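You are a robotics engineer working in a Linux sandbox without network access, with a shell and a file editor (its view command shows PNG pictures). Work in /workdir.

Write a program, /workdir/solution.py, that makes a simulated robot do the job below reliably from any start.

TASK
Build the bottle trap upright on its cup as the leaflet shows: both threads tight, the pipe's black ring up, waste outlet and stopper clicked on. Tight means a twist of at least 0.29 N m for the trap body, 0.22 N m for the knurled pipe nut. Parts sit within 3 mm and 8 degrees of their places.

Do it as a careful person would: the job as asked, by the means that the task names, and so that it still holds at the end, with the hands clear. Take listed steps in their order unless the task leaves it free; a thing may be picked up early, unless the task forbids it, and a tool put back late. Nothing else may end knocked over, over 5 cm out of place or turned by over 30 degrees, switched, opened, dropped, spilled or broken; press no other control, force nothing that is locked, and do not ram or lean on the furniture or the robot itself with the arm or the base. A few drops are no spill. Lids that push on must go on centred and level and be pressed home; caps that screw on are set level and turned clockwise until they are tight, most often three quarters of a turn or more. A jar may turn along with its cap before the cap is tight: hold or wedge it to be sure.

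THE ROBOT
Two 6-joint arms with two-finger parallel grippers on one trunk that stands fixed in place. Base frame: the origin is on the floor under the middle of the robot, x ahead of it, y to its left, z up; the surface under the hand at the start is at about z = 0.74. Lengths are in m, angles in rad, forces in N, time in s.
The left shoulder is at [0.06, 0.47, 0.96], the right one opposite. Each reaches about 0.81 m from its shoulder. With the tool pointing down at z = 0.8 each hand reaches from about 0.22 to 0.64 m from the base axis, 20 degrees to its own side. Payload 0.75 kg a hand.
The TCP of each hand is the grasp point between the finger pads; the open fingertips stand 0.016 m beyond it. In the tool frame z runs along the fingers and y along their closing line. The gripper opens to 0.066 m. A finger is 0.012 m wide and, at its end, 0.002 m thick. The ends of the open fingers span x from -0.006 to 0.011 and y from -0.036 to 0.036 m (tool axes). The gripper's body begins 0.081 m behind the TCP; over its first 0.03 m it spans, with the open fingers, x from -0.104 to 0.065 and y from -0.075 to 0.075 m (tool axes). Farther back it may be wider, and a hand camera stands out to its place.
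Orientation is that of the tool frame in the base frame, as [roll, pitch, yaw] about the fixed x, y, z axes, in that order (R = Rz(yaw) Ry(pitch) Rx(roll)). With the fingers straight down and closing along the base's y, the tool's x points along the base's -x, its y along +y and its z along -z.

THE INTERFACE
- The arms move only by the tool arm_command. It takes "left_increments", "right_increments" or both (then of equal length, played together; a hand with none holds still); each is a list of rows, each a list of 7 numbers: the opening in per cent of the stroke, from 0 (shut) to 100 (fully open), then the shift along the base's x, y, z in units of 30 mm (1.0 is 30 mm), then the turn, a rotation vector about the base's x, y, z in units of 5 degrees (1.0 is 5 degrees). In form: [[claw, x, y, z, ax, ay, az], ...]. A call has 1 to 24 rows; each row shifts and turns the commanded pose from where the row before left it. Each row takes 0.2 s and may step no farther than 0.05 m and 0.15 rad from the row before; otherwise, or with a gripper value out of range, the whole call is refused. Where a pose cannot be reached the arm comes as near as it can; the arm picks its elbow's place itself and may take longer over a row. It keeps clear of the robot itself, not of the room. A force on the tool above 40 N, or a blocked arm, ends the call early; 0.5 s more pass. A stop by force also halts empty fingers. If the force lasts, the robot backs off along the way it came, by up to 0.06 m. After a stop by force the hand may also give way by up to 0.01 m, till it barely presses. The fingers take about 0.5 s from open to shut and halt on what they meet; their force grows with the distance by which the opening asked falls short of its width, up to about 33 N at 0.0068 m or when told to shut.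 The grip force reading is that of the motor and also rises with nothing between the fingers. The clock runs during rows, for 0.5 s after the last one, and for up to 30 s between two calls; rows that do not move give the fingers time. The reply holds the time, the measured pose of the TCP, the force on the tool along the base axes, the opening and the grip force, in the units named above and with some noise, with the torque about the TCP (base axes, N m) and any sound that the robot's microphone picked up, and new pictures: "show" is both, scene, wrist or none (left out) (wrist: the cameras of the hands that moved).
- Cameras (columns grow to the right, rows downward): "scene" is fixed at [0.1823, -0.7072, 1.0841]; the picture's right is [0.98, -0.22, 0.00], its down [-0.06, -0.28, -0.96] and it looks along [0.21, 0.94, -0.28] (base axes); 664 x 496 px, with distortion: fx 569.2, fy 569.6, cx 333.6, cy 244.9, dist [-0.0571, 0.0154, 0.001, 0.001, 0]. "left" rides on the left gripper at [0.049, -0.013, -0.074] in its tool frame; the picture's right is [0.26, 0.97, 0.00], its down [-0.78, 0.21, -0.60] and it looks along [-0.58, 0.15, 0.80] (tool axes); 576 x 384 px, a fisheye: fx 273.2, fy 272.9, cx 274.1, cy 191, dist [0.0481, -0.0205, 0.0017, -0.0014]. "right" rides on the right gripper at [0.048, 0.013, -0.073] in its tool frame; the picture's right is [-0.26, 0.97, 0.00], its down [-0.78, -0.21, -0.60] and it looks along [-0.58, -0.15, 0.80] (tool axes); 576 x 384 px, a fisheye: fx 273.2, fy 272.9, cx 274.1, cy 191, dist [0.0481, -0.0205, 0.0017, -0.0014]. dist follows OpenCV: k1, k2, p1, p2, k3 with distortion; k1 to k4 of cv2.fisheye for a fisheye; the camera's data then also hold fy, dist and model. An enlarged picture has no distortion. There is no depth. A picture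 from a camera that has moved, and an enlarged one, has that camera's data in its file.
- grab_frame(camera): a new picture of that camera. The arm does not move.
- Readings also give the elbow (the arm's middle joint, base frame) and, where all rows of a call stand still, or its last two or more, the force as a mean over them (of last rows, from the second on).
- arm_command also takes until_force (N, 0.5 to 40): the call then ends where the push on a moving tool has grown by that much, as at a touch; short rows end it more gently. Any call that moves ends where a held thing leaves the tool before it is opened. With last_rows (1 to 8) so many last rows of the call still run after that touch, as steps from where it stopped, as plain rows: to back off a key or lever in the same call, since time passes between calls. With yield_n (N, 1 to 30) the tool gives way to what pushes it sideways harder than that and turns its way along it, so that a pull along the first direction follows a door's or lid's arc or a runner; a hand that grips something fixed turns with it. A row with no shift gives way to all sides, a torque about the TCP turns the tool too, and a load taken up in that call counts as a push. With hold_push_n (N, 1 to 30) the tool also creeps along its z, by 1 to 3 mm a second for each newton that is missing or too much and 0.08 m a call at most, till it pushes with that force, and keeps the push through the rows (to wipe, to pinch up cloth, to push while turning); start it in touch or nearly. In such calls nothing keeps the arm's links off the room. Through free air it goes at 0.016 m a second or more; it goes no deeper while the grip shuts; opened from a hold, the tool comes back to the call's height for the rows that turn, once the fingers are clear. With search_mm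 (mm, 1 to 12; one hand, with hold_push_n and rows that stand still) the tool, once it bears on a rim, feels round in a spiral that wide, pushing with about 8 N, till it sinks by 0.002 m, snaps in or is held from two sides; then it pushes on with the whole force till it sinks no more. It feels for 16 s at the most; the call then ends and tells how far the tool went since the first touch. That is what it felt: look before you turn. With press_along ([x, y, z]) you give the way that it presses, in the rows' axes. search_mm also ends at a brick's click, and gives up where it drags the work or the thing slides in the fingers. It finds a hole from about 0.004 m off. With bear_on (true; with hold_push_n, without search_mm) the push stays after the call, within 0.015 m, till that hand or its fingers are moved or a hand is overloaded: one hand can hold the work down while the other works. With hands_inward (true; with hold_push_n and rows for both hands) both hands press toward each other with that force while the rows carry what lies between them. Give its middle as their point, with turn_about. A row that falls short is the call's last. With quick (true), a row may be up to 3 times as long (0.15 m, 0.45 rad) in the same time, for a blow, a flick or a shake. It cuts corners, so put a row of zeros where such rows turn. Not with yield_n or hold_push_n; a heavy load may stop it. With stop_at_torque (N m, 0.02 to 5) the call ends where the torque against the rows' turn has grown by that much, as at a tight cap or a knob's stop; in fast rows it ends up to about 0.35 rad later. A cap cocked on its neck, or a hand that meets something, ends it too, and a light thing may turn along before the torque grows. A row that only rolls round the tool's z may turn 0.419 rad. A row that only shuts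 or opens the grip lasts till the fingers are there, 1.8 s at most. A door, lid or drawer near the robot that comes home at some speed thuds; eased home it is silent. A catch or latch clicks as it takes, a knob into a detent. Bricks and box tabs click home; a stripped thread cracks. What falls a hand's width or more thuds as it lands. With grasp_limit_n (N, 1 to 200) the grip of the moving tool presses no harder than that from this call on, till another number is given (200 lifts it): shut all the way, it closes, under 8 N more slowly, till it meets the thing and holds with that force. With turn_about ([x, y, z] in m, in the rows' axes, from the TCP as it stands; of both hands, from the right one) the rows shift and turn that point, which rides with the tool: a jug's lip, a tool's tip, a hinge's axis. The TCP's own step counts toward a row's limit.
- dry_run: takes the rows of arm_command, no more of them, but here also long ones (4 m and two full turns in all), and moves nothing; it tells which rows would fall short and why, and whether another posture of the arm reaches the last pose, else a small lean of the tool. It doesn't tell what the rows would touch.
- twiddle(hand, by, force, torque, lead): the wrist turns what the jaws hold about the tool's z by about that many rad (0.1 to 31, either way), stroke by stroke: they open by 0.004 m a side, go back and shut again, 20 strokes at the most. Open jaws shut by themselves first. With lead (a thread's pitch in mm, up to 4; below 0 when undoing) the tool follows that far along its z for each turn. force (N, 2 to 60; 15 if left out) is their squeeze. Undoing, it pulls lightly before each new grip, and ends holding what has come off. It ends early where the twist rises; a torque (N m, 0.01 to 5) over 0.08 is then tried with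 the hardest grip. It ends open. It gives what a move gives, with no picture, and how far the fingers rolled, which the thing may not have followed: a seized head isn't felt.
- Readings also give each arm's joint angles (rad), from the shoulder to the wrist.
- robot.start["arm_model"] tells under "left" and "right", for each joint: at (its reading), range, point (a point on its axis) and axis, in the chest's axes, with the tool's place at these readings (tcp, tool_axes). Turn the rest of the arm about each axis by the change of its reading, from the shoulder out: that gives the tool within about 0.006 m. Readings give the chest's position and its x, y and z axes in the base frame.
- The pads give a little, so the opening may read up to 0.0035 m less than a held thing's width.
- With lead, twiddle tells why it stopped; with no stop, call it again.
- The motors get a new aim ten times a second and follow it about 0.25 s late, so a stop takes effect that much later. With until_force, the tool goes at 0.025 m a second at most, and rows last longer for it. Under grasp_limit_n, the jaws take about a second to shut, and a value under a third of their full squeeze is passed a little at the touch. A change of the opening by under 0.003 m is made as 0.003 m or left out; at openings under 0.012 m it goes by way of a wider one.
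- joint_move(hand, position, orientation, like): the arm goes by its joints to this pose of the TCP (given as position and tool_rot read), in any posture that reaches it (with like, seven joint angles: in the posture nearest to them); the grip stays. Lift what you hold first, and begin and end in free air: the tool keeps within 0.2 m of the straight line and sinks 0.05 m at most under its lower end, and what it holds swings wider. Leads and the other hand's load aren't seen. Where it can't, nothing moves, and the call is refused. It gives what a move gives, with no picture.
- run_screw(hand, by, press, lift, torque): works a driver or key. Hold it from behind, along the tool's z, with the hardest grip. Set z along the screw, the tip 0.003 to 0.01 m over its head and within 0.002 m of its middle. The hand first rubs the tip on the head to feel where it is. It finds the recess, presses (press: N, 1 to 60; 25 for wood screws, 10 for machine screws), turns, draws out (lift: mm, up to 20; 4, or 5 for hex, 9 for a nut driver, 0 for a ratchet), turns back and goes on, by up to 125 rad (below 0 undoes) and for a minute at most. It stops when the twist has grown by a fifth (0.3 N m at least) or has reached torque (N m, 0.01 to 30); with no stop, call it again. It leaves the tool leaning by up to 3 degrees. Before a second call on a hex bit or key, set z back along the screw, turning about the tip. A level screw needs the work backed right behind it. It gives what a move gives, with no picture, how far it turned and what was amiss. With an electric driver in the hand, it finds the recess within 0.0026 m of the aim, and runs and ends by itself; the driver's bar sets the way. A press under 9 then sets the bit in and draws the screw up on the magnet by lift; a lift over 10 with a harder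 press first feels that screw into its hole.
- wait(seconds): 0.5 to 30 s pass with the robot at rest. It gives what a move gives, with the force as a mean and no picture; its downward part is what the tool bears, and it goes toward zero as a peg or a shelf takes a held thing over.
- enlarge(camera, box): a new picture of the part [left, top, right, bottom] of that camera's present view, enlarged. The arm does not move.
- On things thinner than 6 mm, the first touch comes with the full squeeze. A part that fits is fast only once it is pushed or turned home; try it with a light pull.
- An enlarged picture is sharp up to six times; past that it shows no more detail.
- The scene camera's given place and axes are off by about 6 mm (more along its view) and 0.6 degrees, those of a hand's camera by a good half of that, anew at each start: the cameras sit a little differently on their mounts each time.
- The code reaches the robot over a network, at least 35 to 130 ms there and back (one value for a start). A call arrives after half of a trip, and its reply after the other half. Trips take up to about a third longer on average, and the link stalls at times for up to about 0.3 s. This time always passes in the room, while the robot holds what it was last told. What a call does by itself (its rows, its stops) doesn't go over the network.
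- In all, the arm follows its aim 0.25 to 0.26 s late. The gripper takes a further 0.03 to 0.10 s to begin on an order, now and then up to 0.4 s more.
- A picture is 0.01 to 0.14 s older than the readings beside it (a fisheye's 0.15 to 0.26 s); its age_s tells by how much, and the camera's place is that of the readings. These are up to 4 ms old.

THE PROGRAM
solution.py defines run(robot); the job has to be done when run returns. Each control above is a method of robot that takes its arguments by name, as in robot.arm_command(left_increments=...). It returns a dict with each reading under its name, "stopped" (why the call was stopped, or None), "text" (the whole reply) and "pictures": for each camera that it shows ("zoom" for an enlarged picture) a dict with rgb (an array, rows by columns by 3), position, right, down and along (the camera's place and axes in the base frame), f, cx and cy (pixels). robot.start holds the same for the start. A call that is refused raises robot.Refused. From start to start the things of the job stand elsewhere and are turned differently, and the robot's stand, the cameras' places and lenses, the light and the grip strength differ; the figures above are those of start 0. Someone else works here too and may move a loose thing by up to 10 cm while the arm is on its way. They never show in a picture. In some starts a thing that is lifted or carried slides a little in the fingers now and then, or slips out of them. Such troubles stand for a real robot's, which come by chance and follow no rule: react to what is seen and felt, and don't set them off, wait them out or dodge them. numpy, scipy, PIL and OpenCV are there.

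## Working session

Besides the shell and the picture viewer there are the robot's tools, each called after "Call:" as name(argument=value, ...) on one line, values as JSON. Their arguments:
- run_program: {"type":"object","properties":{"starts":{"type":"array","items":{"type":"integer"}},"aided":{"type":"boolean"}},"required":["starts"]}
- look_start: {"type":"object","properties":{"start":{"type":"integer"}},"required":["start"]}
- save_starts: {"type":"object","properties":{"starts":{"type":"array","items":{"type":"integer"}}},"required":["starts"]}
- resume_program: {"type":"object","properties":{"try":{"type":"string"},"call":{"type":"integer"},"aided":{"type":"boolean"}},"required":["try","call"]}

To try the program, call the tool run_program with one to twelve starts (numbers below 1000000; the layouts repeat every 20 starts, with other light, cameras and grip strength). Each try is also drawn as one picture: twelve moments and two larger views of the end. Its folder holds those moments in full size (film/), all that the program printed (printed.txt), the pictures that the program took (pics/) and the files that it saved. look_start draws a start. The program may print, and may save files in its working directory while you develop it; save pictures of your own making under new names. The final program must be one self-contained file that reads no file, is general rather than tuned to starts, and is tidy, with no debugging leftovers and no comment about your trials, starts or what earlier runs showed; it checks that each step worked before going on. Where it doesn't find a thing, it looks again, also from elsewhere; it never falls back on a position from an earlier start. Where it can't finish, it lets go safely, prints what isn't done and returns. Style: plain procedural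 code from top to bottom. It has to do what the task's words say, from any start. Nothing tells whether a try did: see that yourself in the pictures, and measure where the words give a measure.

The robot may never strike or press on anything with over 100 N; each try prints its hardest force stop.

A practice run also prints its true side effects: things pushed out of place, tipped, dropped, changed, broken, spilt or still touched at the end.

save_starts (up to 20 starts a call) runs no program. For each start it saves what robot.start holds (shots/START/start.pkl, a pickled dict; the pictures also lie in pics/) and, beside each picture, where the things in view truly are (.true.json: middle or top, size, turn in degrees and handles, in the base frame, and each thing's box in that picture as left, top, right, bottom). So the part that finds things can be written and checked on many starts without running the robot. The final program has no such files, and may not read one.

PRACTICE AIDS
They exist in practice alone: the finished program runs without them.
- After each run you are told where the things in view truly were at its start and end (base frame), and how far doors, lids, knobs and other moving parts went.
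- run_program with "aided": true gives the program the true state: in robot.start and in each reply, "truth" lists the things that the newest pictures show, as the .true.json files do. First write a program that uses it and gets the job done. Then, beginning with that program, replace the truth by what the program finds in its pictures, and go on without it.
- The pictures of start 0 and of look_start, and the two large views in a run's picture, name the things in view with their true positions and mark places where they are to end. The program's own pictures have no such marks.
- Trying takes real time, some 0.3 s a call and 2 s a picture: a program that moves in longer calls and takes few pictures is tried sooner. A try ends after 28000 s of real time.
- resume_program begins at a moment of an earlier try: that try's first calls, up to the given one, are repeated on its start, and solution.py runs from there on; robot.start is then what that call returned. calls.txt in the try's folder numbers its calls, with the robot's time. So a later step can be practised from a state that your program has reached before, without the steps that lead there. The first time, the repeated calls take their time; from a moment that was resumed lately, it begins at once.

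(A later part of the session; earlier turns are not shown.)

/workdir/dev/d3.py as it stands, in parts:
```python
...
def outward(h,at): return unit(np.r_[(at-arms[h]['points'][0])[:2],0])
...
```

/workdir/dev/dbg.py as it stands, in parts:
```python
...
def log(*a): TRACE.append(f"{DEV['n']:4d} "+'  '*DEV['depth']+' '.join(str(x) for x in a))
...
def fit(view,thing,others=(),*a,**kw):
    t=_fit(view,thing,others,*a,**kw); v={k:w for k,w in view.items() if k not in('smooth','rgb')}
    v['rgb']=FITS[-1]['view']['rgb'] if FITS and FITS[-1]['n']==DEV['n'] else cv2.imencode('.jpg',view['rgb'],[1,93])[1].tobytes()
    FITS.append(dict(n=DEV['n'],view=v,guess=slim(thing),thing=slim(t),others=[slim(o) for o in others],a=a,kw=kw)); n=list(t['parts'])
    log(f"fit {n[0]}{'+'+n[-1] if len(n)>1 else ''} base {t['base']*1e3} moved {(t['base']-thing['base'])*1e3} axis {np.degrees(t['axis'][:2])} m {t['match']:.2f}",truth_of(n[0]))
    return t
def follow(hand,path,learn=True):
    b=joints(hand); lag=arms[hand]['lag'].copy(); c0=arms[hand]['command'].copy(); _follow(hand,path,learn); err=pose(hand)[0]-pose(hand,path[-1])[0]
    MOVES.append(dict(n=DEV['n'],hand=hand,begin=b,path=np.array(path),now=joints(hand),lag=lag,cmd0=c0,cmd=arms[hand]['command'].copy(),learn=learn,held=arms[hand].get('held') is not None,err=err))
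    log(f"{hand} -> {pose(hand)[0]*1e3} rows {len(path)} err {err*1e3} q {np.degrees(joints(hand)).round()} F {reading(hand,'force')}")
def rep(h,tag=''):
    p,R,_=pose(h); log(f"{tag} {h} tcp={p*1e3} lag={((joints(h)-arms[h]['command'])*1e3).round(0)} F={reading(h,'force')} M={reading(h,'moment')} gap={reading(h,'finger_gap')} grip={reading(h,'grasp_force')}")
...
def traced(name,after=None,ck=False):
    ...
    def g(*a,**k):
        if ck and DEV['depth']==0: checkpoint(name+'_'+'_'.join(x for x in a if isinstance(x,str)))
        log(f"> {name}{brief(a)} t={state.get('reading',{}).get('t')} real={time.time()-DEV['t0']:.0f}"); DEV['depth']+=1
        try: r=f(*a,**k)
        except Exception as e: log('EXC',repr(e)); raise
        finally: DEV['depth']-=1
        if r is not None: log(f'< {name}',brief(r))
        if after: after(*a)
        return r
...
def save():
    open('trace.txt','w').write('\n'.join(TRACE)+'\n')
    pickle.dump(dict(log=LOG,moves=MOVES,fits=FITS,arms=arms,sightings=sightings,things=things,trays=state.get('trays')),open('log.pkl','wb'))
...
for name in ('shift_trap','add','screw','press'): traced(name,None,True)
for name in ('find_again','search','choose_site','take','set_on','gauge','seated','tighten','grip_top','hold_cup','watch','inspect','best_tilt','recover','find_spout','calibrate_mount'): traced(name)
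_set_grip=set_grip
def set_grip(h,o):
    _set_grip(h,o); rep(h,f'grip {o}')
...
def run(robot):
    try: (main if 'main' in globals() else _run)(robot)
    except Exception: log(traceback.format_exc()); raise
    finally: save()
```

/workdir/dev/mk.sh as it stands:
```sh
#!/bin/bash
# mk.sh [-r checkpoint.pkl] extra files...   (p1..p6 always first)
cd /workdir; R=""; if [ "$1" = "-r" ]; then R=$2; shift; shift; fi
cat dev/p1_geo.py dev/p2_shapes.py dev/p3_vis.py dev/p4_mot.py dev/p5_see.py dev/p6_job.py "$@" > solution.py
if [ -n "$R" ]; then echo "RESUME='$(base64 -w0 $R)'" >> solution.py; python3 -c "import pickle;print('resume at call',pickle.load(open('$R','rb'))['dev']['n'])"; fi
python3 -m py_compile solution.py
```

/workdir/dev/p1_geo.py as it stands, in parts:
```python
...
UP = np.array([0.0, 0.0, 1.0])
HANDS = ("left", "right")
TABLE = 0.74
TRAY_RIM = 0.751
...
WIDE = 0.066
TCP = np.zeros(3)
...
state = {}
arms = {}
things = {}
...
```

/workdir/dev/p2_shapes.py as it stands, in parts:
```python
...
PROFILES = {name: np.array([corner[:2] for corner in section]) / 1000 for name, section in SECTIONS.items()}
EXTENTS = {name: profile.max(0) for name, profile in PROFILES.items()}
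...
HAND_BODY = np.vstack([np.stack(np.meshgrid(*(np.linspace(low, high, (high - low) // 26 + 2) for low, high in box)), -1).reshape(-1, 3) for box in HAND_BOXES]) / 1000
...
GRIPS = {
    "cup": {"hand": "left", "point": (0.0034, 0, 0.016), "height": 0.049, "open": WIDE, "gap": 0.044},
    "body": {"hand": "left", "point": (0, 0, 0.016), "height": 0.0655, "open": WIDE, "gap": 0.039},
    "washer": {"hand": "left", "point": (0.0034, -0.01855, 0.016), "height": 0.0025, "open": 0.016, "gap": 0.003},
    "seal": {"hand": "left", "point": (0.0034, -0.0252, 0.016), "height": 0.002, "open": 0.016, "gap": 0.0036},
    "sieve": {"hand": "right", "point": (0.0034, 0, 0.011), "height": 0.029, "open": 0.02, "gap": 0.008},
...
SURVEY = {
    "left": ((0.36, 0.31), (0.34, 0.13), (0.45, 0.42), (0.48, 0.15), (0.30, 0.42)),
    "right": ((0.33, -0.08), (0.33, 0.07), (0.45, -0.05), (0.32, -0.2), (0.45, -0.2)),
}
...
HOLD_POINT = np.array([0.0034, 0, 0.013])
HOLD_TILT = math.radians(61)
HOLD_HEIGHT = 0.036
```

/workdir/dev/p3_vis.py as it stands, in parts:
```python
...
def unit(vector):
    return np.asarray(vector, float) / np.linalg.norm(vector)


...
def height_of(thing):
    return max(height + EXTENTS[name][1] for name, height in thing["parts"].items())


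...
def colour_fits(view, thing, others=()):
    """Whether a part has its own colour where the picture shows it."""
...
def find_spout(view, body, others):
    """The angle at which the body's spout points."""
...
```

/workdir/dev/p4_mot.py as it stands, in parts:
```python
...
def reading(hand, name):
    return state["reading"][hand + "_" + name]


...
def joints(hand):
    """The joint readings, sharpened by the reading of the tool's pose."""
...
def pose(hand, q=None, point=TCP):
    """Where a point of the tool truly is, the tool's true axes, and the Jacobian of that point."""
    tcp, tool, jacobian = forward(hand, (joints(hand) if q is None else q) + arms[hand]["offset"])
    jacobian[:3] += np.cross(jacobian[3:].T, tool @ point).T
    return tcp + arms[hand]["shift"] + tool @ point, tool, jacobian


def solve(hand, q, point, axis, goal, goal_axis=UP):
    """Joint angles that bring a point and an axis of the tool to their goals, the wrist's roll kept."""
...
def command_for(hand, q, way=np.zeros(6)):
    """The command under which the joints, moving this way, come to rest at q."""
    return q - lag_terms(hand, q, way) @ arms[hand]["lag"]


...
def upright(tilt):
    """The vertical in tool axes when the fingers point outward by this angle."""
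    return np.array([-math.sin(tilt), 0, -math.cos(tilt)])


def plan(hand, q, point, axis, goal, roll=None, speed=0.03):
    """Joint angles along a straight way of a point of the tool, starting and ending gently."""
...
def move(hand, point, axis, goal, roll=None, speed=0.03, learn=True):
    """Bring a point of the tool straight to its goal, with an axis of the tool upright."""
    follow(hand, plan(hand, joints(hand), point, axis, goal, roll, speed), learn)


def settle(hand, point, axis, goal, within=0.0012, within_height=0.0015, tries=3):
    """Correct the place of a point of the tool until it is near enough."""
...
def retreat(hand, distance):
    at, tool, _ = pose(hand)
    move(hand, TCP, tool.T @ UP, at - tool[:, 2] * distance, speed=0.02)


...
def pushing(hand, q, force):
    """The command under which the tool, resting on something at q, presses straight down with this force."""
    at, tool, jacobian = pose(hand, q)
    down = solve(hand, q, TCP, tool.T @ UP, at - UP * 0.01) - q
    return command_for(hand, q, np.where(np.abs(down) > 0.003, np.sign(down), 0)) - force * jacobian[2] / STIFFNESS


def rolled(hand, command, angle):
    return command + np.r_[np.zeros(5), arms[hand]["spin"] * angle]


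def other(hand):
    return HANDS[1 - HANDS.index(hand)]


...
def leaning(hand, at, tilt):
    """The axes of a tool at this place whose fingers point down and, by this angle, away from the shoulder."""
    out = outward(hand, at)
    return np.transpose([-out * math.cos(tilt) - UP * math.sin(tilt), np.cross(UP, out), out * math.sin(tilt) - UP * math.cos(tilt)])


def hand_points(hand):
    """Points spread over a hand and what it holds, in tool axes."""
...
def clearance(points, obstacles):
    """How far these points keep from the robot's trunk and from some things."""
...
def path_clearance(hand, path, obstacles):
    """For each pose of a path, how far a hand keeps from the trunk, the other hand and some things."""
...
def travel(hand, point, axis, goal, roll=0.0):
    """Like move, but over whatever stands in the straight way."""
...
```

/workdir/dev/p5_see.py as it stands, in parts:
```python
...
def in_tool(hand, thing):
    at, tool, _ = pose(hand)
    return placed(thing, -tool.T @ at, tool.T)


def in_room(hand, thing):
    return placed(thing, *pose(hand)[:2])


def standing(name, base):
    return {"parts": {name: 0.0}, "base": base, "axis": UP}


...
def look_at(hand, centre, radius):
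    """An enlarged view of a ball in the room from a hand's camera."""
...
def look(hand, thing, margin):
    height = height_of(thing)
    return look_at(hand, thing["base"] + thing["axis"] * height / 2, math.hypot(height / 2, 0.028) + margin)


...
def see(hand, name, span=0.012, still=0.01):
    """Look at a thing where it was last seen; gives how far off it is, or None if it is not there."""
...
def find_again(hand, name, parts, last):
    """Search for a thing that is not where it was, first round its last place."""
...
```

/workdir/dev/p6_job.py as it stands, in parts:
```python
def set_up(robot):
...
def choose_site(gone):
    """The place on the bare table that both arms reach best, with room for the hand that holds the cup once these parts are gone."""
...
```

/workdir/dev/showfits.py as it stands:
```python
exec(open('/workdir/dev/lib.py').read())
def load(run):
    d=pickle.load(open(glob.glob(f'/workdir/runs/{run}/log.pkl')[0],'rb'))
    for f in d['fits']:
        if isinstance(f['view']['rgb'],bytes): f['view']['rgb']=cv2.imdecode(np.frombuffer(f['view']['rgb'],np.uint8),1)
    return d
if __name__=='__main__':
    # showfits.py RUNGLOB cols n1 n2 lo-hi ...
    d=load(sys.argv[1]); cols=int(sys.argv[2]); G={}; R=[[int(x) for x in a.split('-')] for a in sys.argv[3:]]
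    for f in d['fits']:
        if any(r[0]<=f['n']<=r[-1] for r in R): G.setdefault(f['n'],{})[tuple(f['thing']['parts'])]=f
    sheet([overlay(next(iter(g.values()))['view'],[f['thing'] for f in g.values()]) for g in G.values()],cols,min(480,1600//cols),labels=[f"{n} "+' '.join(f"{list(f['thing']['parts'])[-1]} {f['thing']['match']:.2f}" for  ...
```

```bash
cd /workdir; python3 - <<'EOF'
p='/workdir/dev/'
s=open(p+'p2_shapes.py').read()
s=s.replace('''((0.36, 0.31), (0.34, 0.13), (0.45, 0.42), (0.48, 0.15), (0.30, 0.42))''','''((0.32, 0.36), (0.30, 0.18), (0.45, 0.42), (0.45, 0.12), (0.42, 0.28))''')
s=s.replace('''((0.33, -0.08), (0.33, 0.07), (0.45, -0.05), (0.32, -0.2), (0.45, -0.2))''','''((0.31, -0.1), (0.31, 0.06), (0.45, -0.05), (0.30, -0.22), (0.45, -0.2))''')
s+='''
# Heights of each part's foot above the table: where it must be centred to go on, where it is let go, where it comes
# to rest and how much higher it may stay, and where it ends once it is screwed or clicked home.
FITS_AT = {
    "seal": {"mouth": 0.060, "release": 0.0595, "rest": 0.0446, "slack": 0.008, "home": 0.0446},
    "body": {"mouth": 0.060, "release": 0.0555, "rest": 0.0555, "slack": 0.0025, "home": 0.050},
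    "pipe": {"mouth": 0.126, "release": 0.090, "rest": 0.069, "slack": 0.003, "home": 0.069},
    "washer": {"mouth": 0.169, "release": 0.1685, "rest": 0.126, "slack": 0.02, "home": 0.126},
    "nut": {"mouth": 0.152, "release": 0.124, "rest": 0.122, "slack": 0.004, "home": 0.1159},
    "outlet": {"mouth": 0.169, "release": 0.158, "rest": 0.156, "slack": 0.003, "home": 0.155},
    "sieve": {"mouth": 0.195, "release": 0.176, "rest": 0.1722, "slack": 0.003, "home": 0.1722},
    "stopper": {"mouth": 0.206, "release": 0.2005, "rest": 0.199, "slack": 0.003, "home": 0.198},
}
# For the threads: the twist they need, and the fingertips' height on the part that is turned and the opening there.
THREADS = {"body": {"twist": 0.29, "height": 0.0655, "gap": 0.039}, "nut": {"twist": 0.22, "height": 0.007, "gap": 0.0484}}
PITCH = 0.002
STROKE = 5.8
TIPS = np.array([0.0, 0.0, 0.016])
# The opening with which the fingertips press on the parts that click.
CLICKS = {"outlet": 0.045, "stopper": 0.012}
'''
open(p+'p2_shapes.py','w').write(s)
EOF
cat >> dev/p6_job.py <<'EOF'


def watch(hand, height):
    """Take an open hand to its post beside the trap, from where it sees this height from the side."""
    foot = things["cup"]["base"]
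    post = foot + UP * max(height + 0.025, 0.11) - outward(hand, foot) * (0.13 if hand == "left" else 0.17)
    points = hand_points(hand) @ leaning(hand, post, 0.55).T
    while clearance(post + points, things.values()) < 0.02 and post[2] < TABLE + 0.26:
        post = post + UP * 0.02
    arms[hand]["opening"] = WIDE
    if np.linalg.norm(pose(hand)[0] - post) > 0.03 or reading(hand, "finger_gap") < WIDE - 0.005:
        travel(hand, TCP, upright(0.55), post)


def find_trap(hand, height):
    """See the trap from a hand's post, and search for it if it is not where it was."""
    watch(hand, height)
    if see(hand, "cup", 0.015, 0.004) is None:
        find_again(hand, "cup", things["cup"]["parts"], things["cup"]["base"])
        watch(hand, height)
        see(hand, "cup")


def gauge(part, trap, eyes, span, trust):
    """Where a part's foot lies from the trap's foot as these hands see it, and the part as the first of them sees it."""
    rise = part["base"][2] - trap["base"][2]
    centre = trap["base"] + UP * np.clip(height_of(trap), rise, rise + height_of(part))
    weight = np.diag([trust, trust, 0.002])
    total, views, first = weight @ (part["base"] - trap["base"]), 0, None
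    for hand in eyes:
        view = look_at(hand, centre, 0.05)
        upper = fit(view, part, [trap], span, 0.004, 0.04)
        lower = fit(view, trap, [upper], span, 0.004, 0.02)
        if upper["match"] < 0.47 or (next(iter(part["parts"])) != "pipe" and not colour_fits(view, upper, [lower])):
            continue
        if hand == eyes[0]:
            first = upper
        if lower["match"] > 0.42:
            offset, ray = upper["base"] - lower["base"], unit(upper["base"] - view["at"])
            across_ray = np.eye(3) - 0.97 * np.outer(ray, ray)
            weight, total, views = weight + across_ray, total + across_ray @ (offset + (offset @ lower["axis"]) * (UP - lower["axis"])), views + 1
    return (np.linalg.solve(weight, total) if views else None), first


def grip_of(name):
    """How a thing is held; the trap is taken by the body's neck once that is on."""
    parts = things[name]["parts"]
    if name == "cup" and "body" in parts:
        return {**GRIPS["body"], "height": parts["body"] + GRIPS["body"]["height"]}
    return GRIPS[name]


def best_tilt(name):
    """The tilt of the right hand that leaves it room at a part and lets it reach over the trap."""
    grip, merits = GRIPS[name], {}
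    at = things[name]["base"] + UP * grip["height"]
    over = things["cup"]["base"] + UP * (height_of(things["cup"]) + 0.02 + grip["height"])
    for tilt in np.radians([45, 50, 40, 35, 30]):
        points = at + (hand_points("right") - grip["point"]) @ leaning("right", at, tilt).T
        room = min(clearance(points, [thing for key, thing in things.items() if key != name]), points[:len(HAND_BODY), 2].min() - TRAY_RIM)
        elbow = solve("right", joints("right"), np.array(grip["point"]), upright(tilt), over)[2]
        merits[tilt] = min(room / 0.012, 1) + min((elbow - 0.2) / 0.3, 1)
    return max(merits, key=merits.get)


def holds(hand, gap):
    return abs(reading(hand, "finger_gap") - gap) < min(0.004, 0.6 * gap)


def approach(name, grip, axis):
    """Bring the open fingers round a thing, looking at it on the way; tells whether it stayed in its place."""
    hand, point = grip["hand"], np.array(grip["point"])
    tilt = math.atan2(-axis[0], -axis[2])
    for back, span, stray in ((0.11, 0.03, 0.04), (0.04, 0.012, 0.012)):
        thing = things[name]
        goal = thing["base"] + thing["axis"] * grip["height"]
        arms[hand]["opening"] = WIDE if back > 0.1 or tilt else grip["open"]
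        travel(hand, point, axis, goal - leaning(hand, goal, tilt)[:, 2] * back)
        off = see(hand, name, span)
        if off is None:
            find_again(hand, name, thing["parts"], thing["base"])
        if off is None or off > stray:
            return False
    goal = things[name]["base"] + things[name]["axis"] * grip["height"]
    move(hand, point, axis, goal, speed=0.01)
    settle(hand, point, axis, goal)
    return True


def take(name):
    """Pick a thing up and find out how it sits in the fingers."""
    for _ in range(5):
        grip = grip_of(name)
        hand, axis = grip["hand"], upright(best_tilt(name) if grip["hand"] == "right" else 0.0)
        if not approach(name, grip, axis):
            continue
        set_grip(hand, 0.0)
        if holds(hand, grip["gap"]):
            break
        set_grip(hand, grip["open"])
        retreat(hand, 0.05)
    else:
        raise LookupError(f"the {name} could not be gripped")
    thing = things.pop(name)
    thing.pop("seen", None)
    arms[hand].update(held=in_tool(hand, thing), grip=grip, origin=thing["base"])
    check_hold(hand, 0.005)
    move(hand, arms[hand]["held"]["base"], axis, thing["base"] + UP * 0.025, speed=0.015)
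    check_hold(hand, 0.008)


def check_hold(hand, span):
    """Make sure that a thing is still in the fingers, and see where it is in them."""
    if not holds(hand, arms[hand]["grip"]["gap"]):
        raise RuntimeError(f"the {hand} hand has lost what it held")
    guess = in_room(hand, arms[hand]["held"])
    found = fit(look(hand, guess, span), guess, (), span, 0.004)
    if found["match"] > 0.5:
        arms[hand]["held"] = in_tool(hand, found)


def carry(hand, foot, speed=None, learn=True):
    """Bring the foot of what a hand holds to a place, upright."""
    held = arms[hand]["held"]
    if speed is None:
        travel(hand, held["base"], held["axis"], foot)
    else:
        move(hand, held["base"], held["axis"], foot, speed=speed, learn=learn)


def release(hand):
    set_grip(hand, arms[hand]["grip"]["open"])
    thing, arms[hand]["held"] = in_room(hand, arms[hand]["held"]), None
    return thing


def put_down(hand, foot):
    """Stand what a hand holds on the table or a tray."""
    carry(hand, foot + UP * 0.025)
    check_hold(hand, 0.008)
    carry(hand, foot + UP * 0.005, 0.01)
    carry(hand, foot - UP * 0.0015, 0.004, False)
    thing = release(hand)
    things[next(iter(thing["parts"]))] = {"parts": thing["parts"], "base": np.r_[thing["base"][:2], foot[2]], "axis": UP}
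    retreat(hand, 0.05)


def recover(hand):
    """After a mishap, get a hand clear, and find again what it has lost."""
    arm = arms[hand]
    if arm["held"] and holds(hand, arm["grip"]["gap"]):
        carry(hand, in_room(hand, arm["held"])["base"] + UP * 0.02, 0.01)
        return
    lost = release(hand) if arm["held"] else set_grip(hand, WIDE)
    retreat(hand, 0.05)
    if lost:
        arm["opening"] = WIDE
        find_again(hand, next(iter(lost["parts"])), lost["parts"], lost["base"])


def shift_trap(gone):
    """Move the cup, with what is screwed on it, to where both hands can work on it."""
    for _ in range(4):
        site = choose_site(gone)
        if np.linalg.norm(site - things["cup"]["base"]) < 0.015:
            return
        try:
            watch("right", 0.15)
            take("cup")
            put_down("left", site)
            find_trap("left", height_of(things["cup"]))
        except RuntimeError:
            recover("left")
            if arms["left"]["held"]:
                put_down("left", site)


def set_on(name):
    """Centre a held part over the trap by both cameras, lower it on and let it go."""
    hand, at = GRIPS[name]["hand"], FITS_AT[name]
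    foot, deep = things["cup"]["base"], max(at["release"], at["mouth"] - 0.0055)
    carry(hand, foot + UP * (height_of(things["cup"]) + 0.02))
    sunk, span = False, 0.012
    for _ in range(12):
        if not holds(hand, GRIPS[name]["gap"]):
            raise RuntimeError(f"the {hand} hand has lost the {name}")
        offset, seen = gauge(in_room(hand, arms[hand]["held"]), things["cup"], (hand, other(hand)), span, 0.02)
        if seen:
            arms[hand]["held"] = in_tool(hand, seen)
        if offset is None and not sunk:
            raise RuntimeError(f"the {name} is not seen over the trap")
        miss = math.inf if offset is None else math.hypot(*offset[:2])
        if sunk and miss < (0.001 if at["mouth"] - deep < 0.002 else 0.0025) and offset[2] < max(deep + 0.0015, (deep + at["mouth"]) / 2):
            break
        if not sunk:
            foot = in_room(hand, arms[hand]["held"])["base"] - offset
        sunk, span = not sunk and miss < 0.0015 and offset[2] < at["mouth"] + 0.008, 0.005
        held = arms[hand]["held"]
        if sunk:
            path = plan(hand, joints(hand), held["base"], held["axis"], foot + UP * (at["mouth"] + 0.002), speed=0.004)
            follow(hand, path + plan(hand, path[-1], held["base"], held["axis"], foot + UP * deep, speed=0.003), False)
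        else:
            carry(hand, foot + UP * (at["mouth"] + 0.005), 0.008)
            settle(hand, held["base"], held["axis"], foot + UP * (at["mouth"] + 0.005), 0.001, 0.002, 2)
    else:
        raise RuntimeError(f"the {name} would not go on")
    if deep > at["release"]:
        carry(hand, in_room(hand, arms[hand]["held"])["base"] - offset + UP * at["release"], 0.007, False)
    release(hand)
    things["cup"]["parts"] = {**things["cup"]["parts"], name: at["rest"]}
    retreat(hand, 0.05)


def trap_without(*names):
    trap = things["cup"]
    return {"parts": {name: height for name, height in trap["parts"].items() if name not in names}, "base": trap["base"], "axis": trap["axis"]}


def inspect(name, eyes, height, span):
    """The offset of a part on the trap from the trap's foot, and the part as it is seen."""
    trap = trap_without(name, "washer") if name == "nut" else trap_without(name)
    return gauge(standing(name, trap["base"] + trap["axis"] * height), trap, eyes, span, 0.1)


def seated(name):
    """Whether a part that was let go has come to rest in its place; if not, it is found again."""
    hand, at = GRIPS[name]["hand"], FITS_AT[name]
    watch(hand, at["mouth"])
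    for height in np.linspace(at["rest"], at["mouth"], 2 + int((at["mouth"] - at["rest"]) / 0.022)):
        offset, seen = inspect(name, (hand, other(hand)), height, 0.012)
        if offset is not None:
            break
    if offset is not None and offset[2] < at["rest"] + at["slack"] and math.hypot(*offset[:2]) < 0.003:
        if name in THREADS:
            things["cup"]["parts"][name] = offset[2]
        return True
    things["cup"] = trap_without(name)
    if offset is None:
        find_again(hand, name, {name: 0.0}, things["cup"]["base"])
    else:
        things[name] = seen or standing(name, things["cup"]["base"] + offset)
    return False


def add(name):
    """Put a part on the trap."""
    hand = GRIPS[name]["hand"]
    for _ in range(5):
        try:
            find_trap(other(hand), FITS_AT[name]["mouth"])
            if not arms[hand]["held"]:
                take(name)
            set_on(name)
            if seated(name):
                see(hand, "cup", 0.01, 0.0)
                return
        except RuntimeError:
            recover(hand)
    raise LookupError(f"the {name} could not be put on")


def over_trap(point, height, roll):
    """Bring the left fingertips over the trap's axis at this height; gives the foot of that axis as their camera sees it."""
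    trap = things["cup"]
    travel("left", point, upright(0), trap["base"] + UP * height, roll)
    level = min(height, height_of(trap)) - 0.01
    found = fit(look_at("left", trap["base"] + UP * level, 0.05), trap, (), 0.007, 0.004, 0.02)
    return np.r_[(found["base"] + found["axis"] * level)[:2], found["base"][2]] if found["match"] > 0.42 else trap["base"]


def grip_top(name, roll):
    """Take the body by its neck, or the nut, from above; gives the joint angles at which the left hand is upright there."""
    foot = things["cup"]["parts"][name]
    goal = over_trap(TIPS, foot + EXTENTS[name][1] + 0.004, roll) + UP * (foot + THREADS[name]["height"])
    move("left", TIPS, upright(0), goal, speed=0.008)
    settle("left", TIPS, upright(0), goal, 0.001)
    set_grip("left", 0.0)
    if not holds("left", THREADS[name]["gap"]):
        raise RuntimeError(f"the {name} is not between the fingers")
    return solve("left", joints("left"), TIPS, upright(0), pose("left", None, TIPS)[0])


def leave_top():
    things["cup"] = {"parts": things["cup"]["parts"], "base": np.r_[pose("left", None, TIPS)[0][:2], TABLE], "axis": UP}
    set_grip("left", WIDE)
    retreat("left", 0.02)


def twist(name, angle, force):
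    """Turn a part clockwise while pressing the trap on the table, whose friction keeps the cup still until the thread is snug."""
    command = pushing("left", grip_top(name, -STROKE / 2), force)
    count = int(angle / 0.13) + 1
    play("left", [rolled("left", command, angle * np.clip(step / count, 0, 1)) for step in range(-1, count + 4)])
    leave_top()


def turns_left(name):
    """The angle that a thread has still to go, from the part's height."""
    parts = things["cup"]["parts"]
    offset = inspect(name, ("right",), parts[name], 0.007)[0]
    if offset is None:
        raise RuntimeError(f"the {name} is not seen on the trap")
    parts[name] = offset[2]
    return (offset[2] - FITS_AT[name]["home"]) / PITCH * 2 * math.pi


def run_down(name):
    """Turn a part until its thread is snug."""
    left, stalls = turns_left(name), 0
    for _ in range(10):
        angle, before = min(STROKE, max(left, 0) + 1.2), left
        twist(name, angle, 14 if name == "body" else 12)
        left = turns_left(name)
        stalls = stalls + 1 if before - left < 0.3 * angle else 0
        if (left < 1.5 and angle > before + 0.7) or (stalls > 1 and left < 5):
            return
    raise RuntimeError(f"the {name} does not run down its thread")


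def aim_spout():
    """Spin the snug trap until its spout points away from the hand that is to hold the cup."""
    for _ in range(3):
        trap = things["cup"]
        view = look("right", trap, 0.02)
        trap = fit(view, trap, (), 0.007, 0.004, 0.02)
        body = {**standing("body", trap["base"] + trap["axis"] * trap["parts"]["body"]), "axis": trap["axis"]}
        away = outward("right", trap["base"])
        angle = (find_spout(view, body, []) - math.atan2(away[1], away[0]) - 0.3) % (2 * math.pi)
        if angle < 1.0 or angle > 2 * math.pi - 0.9:
            return
        twist("nut" if "nut" in trap["parts"] else "body", angle, 7)
    raise RuntimeError("the spout could not be turned away")


def hold_cup():
    axis = upright(HOLD_TILT)
    for back in (0.13, 0.055):
        goal = things["cup"]["base"] + UP * HOLD_HEIGHT
        travel("right", HOLD_POINT, axis, goal - leaning("right", goal, HOLD_TILT)[:, 2] * back)
        if see("right", "cup", 0.01, 0.004) is None and back > 0.1:
            raise RuntimeError("the trap is not seen")
    goal = things["cup"]["base"] + UP * HOLD_HEIGHT
    move("right", HOLD_POINT, axis, goal, speed=0.01)
    settle("right", HOLD_POINT, axis, goal, 0.0015, 0.002)
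    set_grip("right", 0.0)
    if not holds("right", 2 * PROFILES["cup"][2, 0]):
        raise RuntimeError("the cup is not between the fingers")


def free_roll(name):
    """The roll of the left wrist from which it can turn a little way without meeting the hand that holds the cup."""
    goal = things["cup"]["base"] + UP * (things["cup"]["parts"][name] + THREADS[name]["height"])
    rolls = np.arange(-2.9, 2.95, 0.1)
    q = solve("left", np.r_[joints("left")[:5], 0], TIPS, upright(0), goal)
    gaps = path_clearance("left", [rolled("left", np.r_[q[:5], -arms["left"]["offset"][5]], roll) for roll in rolls], [])
    return rolls[np.argmax([gaps[k:k + 7].min() for k in range(len(rolls) - 7)])]


def tighten(name):
    """Hold the cup and twist a snug part home; gives the greatest twist that the wrist read."""
    goal = THREADS[name]["twist"] + 0.12
    retreat("left", 0.08)
    hold_cup()
    roll, peak = free_roll(name), 0.0
    for _ in range(2):
        command, angle, torque = pushing("left", grip_top(name, roll), 4), 0.0, 0.0
        while angle < 0.6 and torque < goal:
            angle += np.clip((goal + 0.03 - torque) / 4, 0.012, 0.07)
            play("left", [rolled("left", command, angle)] * 4)
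            torque = abs(reading("left", "moment")[2])
            peak = max(peak, torque)
        play("left", [command_for("left", joints("left"))] * 2)
        leave_top()
        if peak >= goal:
            break
    retreat("left", 0.08)
    set_grip("right", WIDE)
    retreat("right", 0.09)
    return peak


def screw(name):
    """Screw the body or the nut tight."""
    for _ in range(3):
        try:
            find_trap("right", FITS_AT[name]["home"])
            run_down(name)
            aim_spout()
            if tighten(name) > THREADS[name]["twist"] + 0.06:
                things["cup"]["parts"][name] = FITS_AT[name]["home"]
                return
        except RuntimeError:
            for hand in HANDS:
                recover(hand)
    raise LookupError(f"the {name} could not be screwed tight")


def press(name):
    """Press a part straight down with the left fingertips until it clicks."""
    point, at = np.array([0.0034, 0, 0.016]), FITS_AT[name]
    top = at["rest"] + EXTENTS[name][1]
    for _ in range(3):
        state["snapped"] = False
        try:
            find_trap("right", at["mouth"])
            arms["left"]["opening"] = CLICKS[name]
            goal = over_trap(point, top + 0.025, 0.0) + UP * top
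            move("left", point, upright(0), goal + UP * 0.004, speed=0.01)
            settle("left", point, upright(0), goal + UP * 0.004, 0.001, 0.002)
            move("left", point, upright(0), goal, speed=0.004, learn=False)
            q = solve("left", joints("left"), point, upright(0), np.r_[goal[:2], pose("left", None, point)[0][2]])
            for force in range(4, 49, 4):
                play("left", [pushing("left", q, force)] * 4)
                if state["snapped"]:
                    break
        except RuntimeError:
            pass
        retreat("left", 0.04)
        if state["snapped"]:
            things["cup"]["parts"][name] = at["home"]
            return
    raise LookupError(f"the {name} did not click")


def clear_hands():
    """Put back what a hand still holds, and take both hands away."""
    for hand, side in zip(HANDS, (1, -1)):
        try:
            if arms[hand]["held"]:
                put_down(hand, arms[hand]["origin"])
            elif reading(hand, "grasp_force") > 5:
                set_grip(hand, WIDE)
                retreat(hand, 0.06)
            arms[hand]["opening"] = WIDE
            travel(hand, TCP, upright(0.2), np.array([0.3, 0.33 * side, 1.04]))
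        except RuntimeError as trouble:
            print(f"Not clear: {trouble}.")


def run(robot):
    set_up(robot)
    steps = [
        ("find the parts", survey), ("stand the cup between the arms", shift_trap, ()), ("put on the seal", add, "seal"),
        ("put on the body", add, "body"), ("screw the body tight", screw, "body"), ("bring the trap into reach", shift_trap, ("pipe", "nut")),
        ("put in the pipe", add, "pipe"), ("put on the washer", add, "washer"), ("put on the nut", add, "nut"), ("screw the nut tight", screw, "nut"),
        ("put on the outlet", add, "outlet"), ("click the outlet home", press, "outlet"), ("put in the sieve", add, "sieve"),
        ("put on the stopper", add, "stopper"), ("click the stopper home", press, "stopper"),
    ]
    while steps:
        _, action, *arguments = steps[0]
        try:
            action(*arguments)
        except (LookupError, RuntimeError, robot.Refused) as trouble:
            print(f"Stopped because {trouble}. Not done: {', '.join(step[0] for step in steps)}.")
            break
        steps.pop(0)
    else:
        print("The bottle trap is built.")
    clear_hands()
EOF
python3 - <<'EOF'
p='/workdir/dev/'
s=open(p+'dbg.py').read()
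s=s.replace("'calibrate_mount'): traced(name)","'calibrate_mount','find_trap','approach','put_down','twist','turns_left','run_down','aim_spout','free_roll','clear_hands'): traced(name)")
s=s.replace("_set_grip=set_grip",'''_play=play
def play(h,cs):
    _play(h,cs)
    if len(cs)==4 and np.allclose(cs[0],cs[3]): rep(h,'step')
_set_grip=set_grip''')
s=s.replace("log('EXC',repr(e)); raise","log('EXC',repr(e), traceback.format_exc() if type(e) not in (RuntimeError,LookupError) else ''); raise")
s=s.replace("    finally: save()","    finally: save(); print('real',round(time.time()-DEV['t0']))")
open(p+'dbg.py','w').write(s)
EOF
dev/mk.sh dev/dbg.py
```

```text
(no output)
```

Call:
run_program(starts=[0,1,5,13], aided=true)

```text
start 0: the program ran to its end; ended at 166 s after 162 calls; force stops 0; side effects: none; picture: runs/028_start0/film.png
truly, at the start (base frame, m): trap cup middle [0.449, 0.11, 0.77], turned -66.0 degrees; cup seal middle [0.343, 0.283, 0.755], turned -103.0 degrees; inlet pipe middle [0.486, -0.089, 0.795], turned -78.0 degrees; pipe washer middle [0.409, 0.35, 0.756], turned -103.0 degrees; hair sieve middle [0.403, -0.108, 0.762], turned -78.0 degrees; trap body middle [0.51, 0.297, 0.783], turned -103.0 degrees; knurled pipe nut middle [0.32, -0.126, 0.755], turned -78.0 degrees; waste outlet middle [0.46, -0.182, 0.765], turned -78.0 degrees; mushroom stopper middle [0.368, -0.203, 0.755], turned -78.0 degrees; brown waste tray middle [0.407, -0.148, 0.745], turned -78.0 degrees; brown trap tray middle [0.434, 0.303, 0.746], turned -103.0 degrees; bottle trap leaflet middle [0.741, 0.095, 0.873], turned -85.0 degrees
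truly, at the end (base frame, m): trap cup middle [0.315, 0.064, 0.77], turned -71.0 degrees; cup seal middle [0.321, 0.07, 0.796], turned -120.0 degrees; inlet pipe middle [0.486, -0.089, 0.795], turned -78.0 degrees; pipe washer middle [0.409, 0.35, 0.756], turned -103.0 degrees; hair sieve middle [0.403, -0.108, 0.762], turned -78.0 degrees; trap body middle [0.51, 0.297, 0.783], turned -103.0 degrees; knurled pipe nut middle [0.32, -0.126, 0.755], turned -78.0 degrees; waste outlet middle [0.46, -0.182, 0.765], turned -78.0 degrees; mushroom stopper middle [0.368, -0.203, 0.755], turned -78.0 degrees; brown trap tray middle [0.434, 0.303, 0.746], turned -103.0 degrees; brown waste tray middle [0.407, -0.148, 0.745], turned -78.0 degrees
Stopped because the seal is not to be found. Not done: put on the seal, put on the body, screw the body tight, bring the trap into reach, put in the pipe, put on the washer, put on the nut, screw the nut tight, put on the outlet, click the outlet home, put in the sieve, put on the stopper, click the stopper home.
real 263

start 1: the program crashed; ended at 308 s after 201 calls; force stops 0; side effects: none; picture: runs/028_start1/film.png
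truly, at the start (base frame, m): trap cup middle [0.39, 0.247, 0.77], turned -69.0 degrees; cup seal middle [0.297, 0.415, 0.755], turned -95.0 degrees; inlet pipe middle [0.453, 0.041, 0.795], turned -95.0 degrees; pipe washer middle [0.354, 0.491, 0.756], turned -95.0 degrees; hair sieve middle [0.368, 0.048, 0.762], turned -95.0 degrees; trap body middle [0.461, 0.452, 0.783], turned -95.0 degrees; knurled pipe nut middle [0.284, 0.056, 0.755], turned -95.0 degrees; waste outlet middle [0.401, -0.04, 0.765], turned -95.0 degrees; mushroom stopper middle [0.306, -0.031, 0.755], turned -95.0 degrees; brown waste tray middle [0.36, 0.009, 0.745], turned -95.0 degrees; brown trap tray middle [0.385, 0.448, 0.746], turned -95.0 degrees; bottle trap leaflet middle [0.681, 0.163, 0.873], turned -91.0 degrees
truly, at the end (base frame, m): trap cup middle [0.354, 0.193, 0.77], turned -96.0 degrees; cup seal middle [0.354, 0.192, 0.788], turned -148.0 degrees; inlet pipe middle [0.453, 0.041, 0.795], turned -95.0 degrees; pipe washer middle [0.354, 0.491, 0.756], turned -95.0 degrees; hair sieve middle [0.368, 0.048, 0.762], turned -95.0 degrees; trap body middle [0.351, 0.179, 0.828], turned -103.0 degrees; knurled pipe nut middle [0.284, 0.056, 0.755], turned -95.0 degrees; waste outlet middle [0.401, -0.04, 0.765], turned -95.0 degrees; mushroom stopper middle [0.306, -0.031, 0.755], turned -95.0 degrees; brown waste tray middle [0.36, 0.009, 0.745], turned -95.0 degrees; brown trap tray middle [0.385, 0.448, 0.746], turned -95.0 degrees; bottle trap leaflet middle [0.681, 0.163, 0.873], turned -91.0 degrees
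real 414
Traceback (most recent call last):
  File "solution.py", line 1420, in run
    try: (main if 'main' in globals() else _run)(robot)
         ~~~~~~~~~~~~~~~~~~~~~~~~~~~~~~~~~~~~~~~^^^^^^^
  File "solution.py", line 1338, in run
    action(*arguments)
    ~~~~~~^^^^^^^^^^^^
  File "solution.py", line 1393, in g
    try: r=f(*a,**k)
           ~^^^^^^^^
  File "solution.py", line 1274, in screw
    aim_spout()
    ~~~~~~~~~^^
  File "solution.py", line 1393, in g
    try: r=f(*a,**k)
           ~^^^^^^^^
  File "solution.py", line 1214, in aim_spout
    angle = (find_spout(view, body, []) - math.atan2(away[1], away[0]) - 0.3) % (2 * math.pi)
             ~~~~~~~~~~^^^^^^^^^^^^^^^^
  File "solution.py", line 1393, in g
    try: r=f(*a,**k)
           ~^^^^^^^^
  File "solution.py", line 389, in find_spout
    merits.append((edge_score(field, *edge_normals(view, points, tangents)) - 0.15) * len(points) if len(points) else 0)
                   ~~~~~~~~~~^^^^^^^^^^^^^^^^^^^^^^^^^^^^^^^^^^^^^^^^^^^^^^
  File "solution.py", line 274, in edge_score
    value = cv2.remap(field, pixels.astype(np.float32), None, cv2.INTER_LINEAR)
cv2.error: OpenCV(4.12.0) /io/opencv/modules/imgproc/src/imgwarp.cpp:1821: error: (-215:Assertion failed) ((map1.type() == CV_32FC2 || map1.type() == CV_16SC2) && map2.empty()) || (map1.type() == CV_32FC1 && map2.type() == CV_32FC1) in function 'remap'

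start 5: the program crashed; ended at 231 s after 154 calls; force stops 0; side effects: none; picture: runs/028_start5/film.png
truly, at the start (base frame, m): trap cup middle [0.413, 0.019, 0.77], turned -123.0 degrees; cup seal middle [0.282, 0.209, 0.755], turned -88.0 degrees; inlet pipe middle [0.456, -0.145, 0.795], turned -87.0 degrees; pipe washer middle [0.329, 0.291, 0.756], turned -88.0 degrees; hair sieve middle [0.371, -0.148, 0.762], turned -87.0 degrees; trap body middle [0.44, 0.265, 0.783], turned -88.0 degrees; knurled pipe nut middle [0.287, -0.152, 0.755], turned -87.0 degrees; waste outlet middle [0.415, -0.232, 0.765], turned -87.0 degrees; mushroom stopper middle [0.32, -0.236, 0.755], turned -87.0 degrees; brown trap tray middle [0.365, 0.252, 0.746], turned -88.0 degrees; brown waste tray middle [0.368, -0.189, 0.745], turned -87.0 degrees; bottle trap leaflet middle [0.648, -0.014, 0.873], turned -92.0 degrees
truly, at the end (base frame, m): trap cup middle [0.317, 0.075, 0.77], turned -134.0 degrees; cup seal middle [0.316, 0.074, 0.788], turned -92.0 degrees; inlet pipe middle [0.456, -0.145, 0.795], turned -87.0 degrees; pipe washer middle [0.329, 0.291, 0.756], turned -88.0 degrees; hair sieve middle [0.371, -0.148, 0.762], turned -87.0 degrees; trap body middle [0.325, 0.087, 0.829], turned 54.0 degrees; knurled pipe nut middle [0.287, -0.152, 0.755], turned -87.0 degrees; waste outlet middle [0.415, -0.232, 0.765], turned -87.0 degrees; mushroom stopper middle [0.32, -0.236, 0.755], turned -87.0 degrees; brown waste tray middle [0.368, -0.189, 0.745], turned -87.0 degrees; brown trap tray middle [0.365, 0.252, 0.746], turned -88.0 degrees; bottle trap leaflet middle [0.648, -0.014, 0.873], turned -92.0 degrees
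real 308
Traceback (most recent call last):
  File "solution.py", line 1420, in run
    try: (main if 'main' in globals() else _run)(robot)
         ~~~~~~~~~~~~~~~~~~~~~~~~~~~~~~~~~~~~~~~^^^^^^^
  File "solution.py", line 1338, in run
    action(*arguments)
    ~~~~~~^^^^^^^^^^^^
  File "solution.py", line 1393, in g
    try: r=f(*a,**k)
           ~^^^^^^^^
  File "solution.py", line 1274, in screw
    aim_spout()
    ~~~~~~~~~^^
  File "solution.py", line 1393, in g
    try: r=f(*a,**k)
           ~^^^^^^^^
  File "solution.py", line 1214, in aim_spout
    angle = (find_spout(view, body, []) - math.atan2(away[1], away[0]) - 0.3) % (2 * math.pi)
             ~~~~~~~~~~^^^^^^^^^^^^^^^^
  File "solution.py", line 1393, in g
    try: r=f(*a,**k)
           ~^^^^^^^^
  File "solution.py", line 389, in find_spout
    merits.append((edge_score(field, *edge_normals(view, points, tangents)) - 0.15) * len(points) if len(points) else 0)
                   ~~~~~~~~~~^^^^^^^^^^^^^^^^^^^^^^^^^^^^^^^^^^^^^^^^^^^^^^
  File "solution.py", line 274, in edge_score
    value = cv2.remap(field, pixels.astype(np.float32), None, cv2.INTER_LINEAR)
cv2.error: OpenCV(4.12.0) /io/opencv/modules/imgproc/src/imgwarp.cpp:1821: error: (-215:Assertion failed) ((map1.type() == CV_32FC2 || map1.type() == CV_16SC2) && map2.empty()) || (map1.type() == CV_32FC1 && map2.type() == CV_32FC1) in function 'remap'

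start 13: the program crashed; ended at 336 s after 219 calls; force stops 0; side effects: none; picture: runs/028_start13/film.png
truly, at the start (base frame, m): trap cup middle [0.506, 0.132, 0.77], turned -73.0 degrees; cup seal middle [0.411, 0.3, 0.755], turned -85.0 degrees; inlet pipe middle [0.538, -0.046, 0.795], turned -80.0 degrees; pipe washer middle [0.455, 0.384, 0.756], turned -85.0 degrees; hair sieve middle [0.454, -0.06, 0.762], turned -80.0 degrees; trap body middle [0.567, 0.363, 0.783], turned -85.0 degrees; knurled pipe nut middle [0.37, -0.075, 0.755], turned -80.0 degrees; waste outlet middle [0.508, -0.137, 0.765], turned -80.0 degrees; mushroom stopper middle [0.415, -0.154, 0.755], turned -80.0 degrees; brown waste tray middle [0.456, -0.101, 0.745], turned -80.0 degrees; brown trap tray middle [0.493, 0.347, 0.746], turned -85.0 degrees
truly, at the end (base frame, m): trap cup middle [0.356, 0.089, 0.77], turned -100.0 degrees; cup seal middle [0.357, 0.089, 0.788], turned -145.0 degrees; inlet pipe middle [0.538, -0.046, 0.795], turned -80.0 degrees; pipe washer middle [0.455, 0.384, 0.756], turned -85.0 degrees; hair sieve middle [0.454, -0.06, 0.762], turned -80.0 degrees; trap body middle [0.366, 0.079, 0.829], turned -48.0 degrees; knurled pipe nut middle [0.37, -0.075, 0.755], turned -80.0 degrees; waste outlet middle [0.508, -0.137, 0.765], turned -80.0 degrees; mushroom stopper middle [0.415, -0.154, 0.755], turned -80.0 degrees; brown waste tray middle [0.456, -0.101, 0.745], turned -80.0 degrees; brown trap tray middle [0.493, 0.347, 0.746], turned -85.0 degrees; bottle trap leaflet middle [0.794, 0.083, 0.873], turned -84.0 degrees
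real 442
Traceback (most recent call last):
  File "solution.py", line 1420, in run
    try: (main if 'main' in globals() else _run)(robot)
         ~~~~~~~~~~~~~~~~~~~~~~~~~~~~~~~~~~~~~~~^^^^^^^
  File "solution.py", line 1338, in run
    action(*arguments)
    ~~~~~~^^^^^^^^^^^^
  File "solution.py", line 1393, in g
    try: r=f(*a,**k)
           ~^^^^^^^^
  File "solution.py", line 1274, in screw
    aim_spout()
    ~~~~~~~~~^^
  File "solution.py", line 1393, in g
    try: r=f(*a,**k)
           ~^^^^^^^^
  File "solution.py", line 1214, in aim_spout
    angle = (find_spout(view, body, []) - math.atan2(away[1], away[0]) - 0.3) % (2 * math.pi)
             ~~~~~~~~~~^^^^^^^^^^^^^^^^
  File "solution.py", line 1393, in g
    try: r=f(*a,**k)
           ~^^^^^^^^
  File "solution.py", line 389, in find_spout
    merits.append((edge_score(field, *edge_normals(view, points, tangents)) - 0.15) * len(points) if len(points) else 0)
                   ~~~~~~~~~~^^^^^^^^^^^^^^^^^^^^^^^^^^^^^^^^^^^^^^^^^^^^^^
  File "solution.py", line 274, in edge_score
    value = cv2.remap(field, pixels.astype(np.float32), None, cv2.INTER_LINEAR)
cv2.error: OpenCV(4.12.0) /io/opencv/modules/imgproc/src/imgwarp.cpp:1821: error: (-215:Assertion failed) ((map1.type() == CV_32FC2 || map1.type() == CV_16SC2) && map2.empty()) || (map1.type() == CV_32FC1 && map2.type() == CV_32FC1) in function 'remap'
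```

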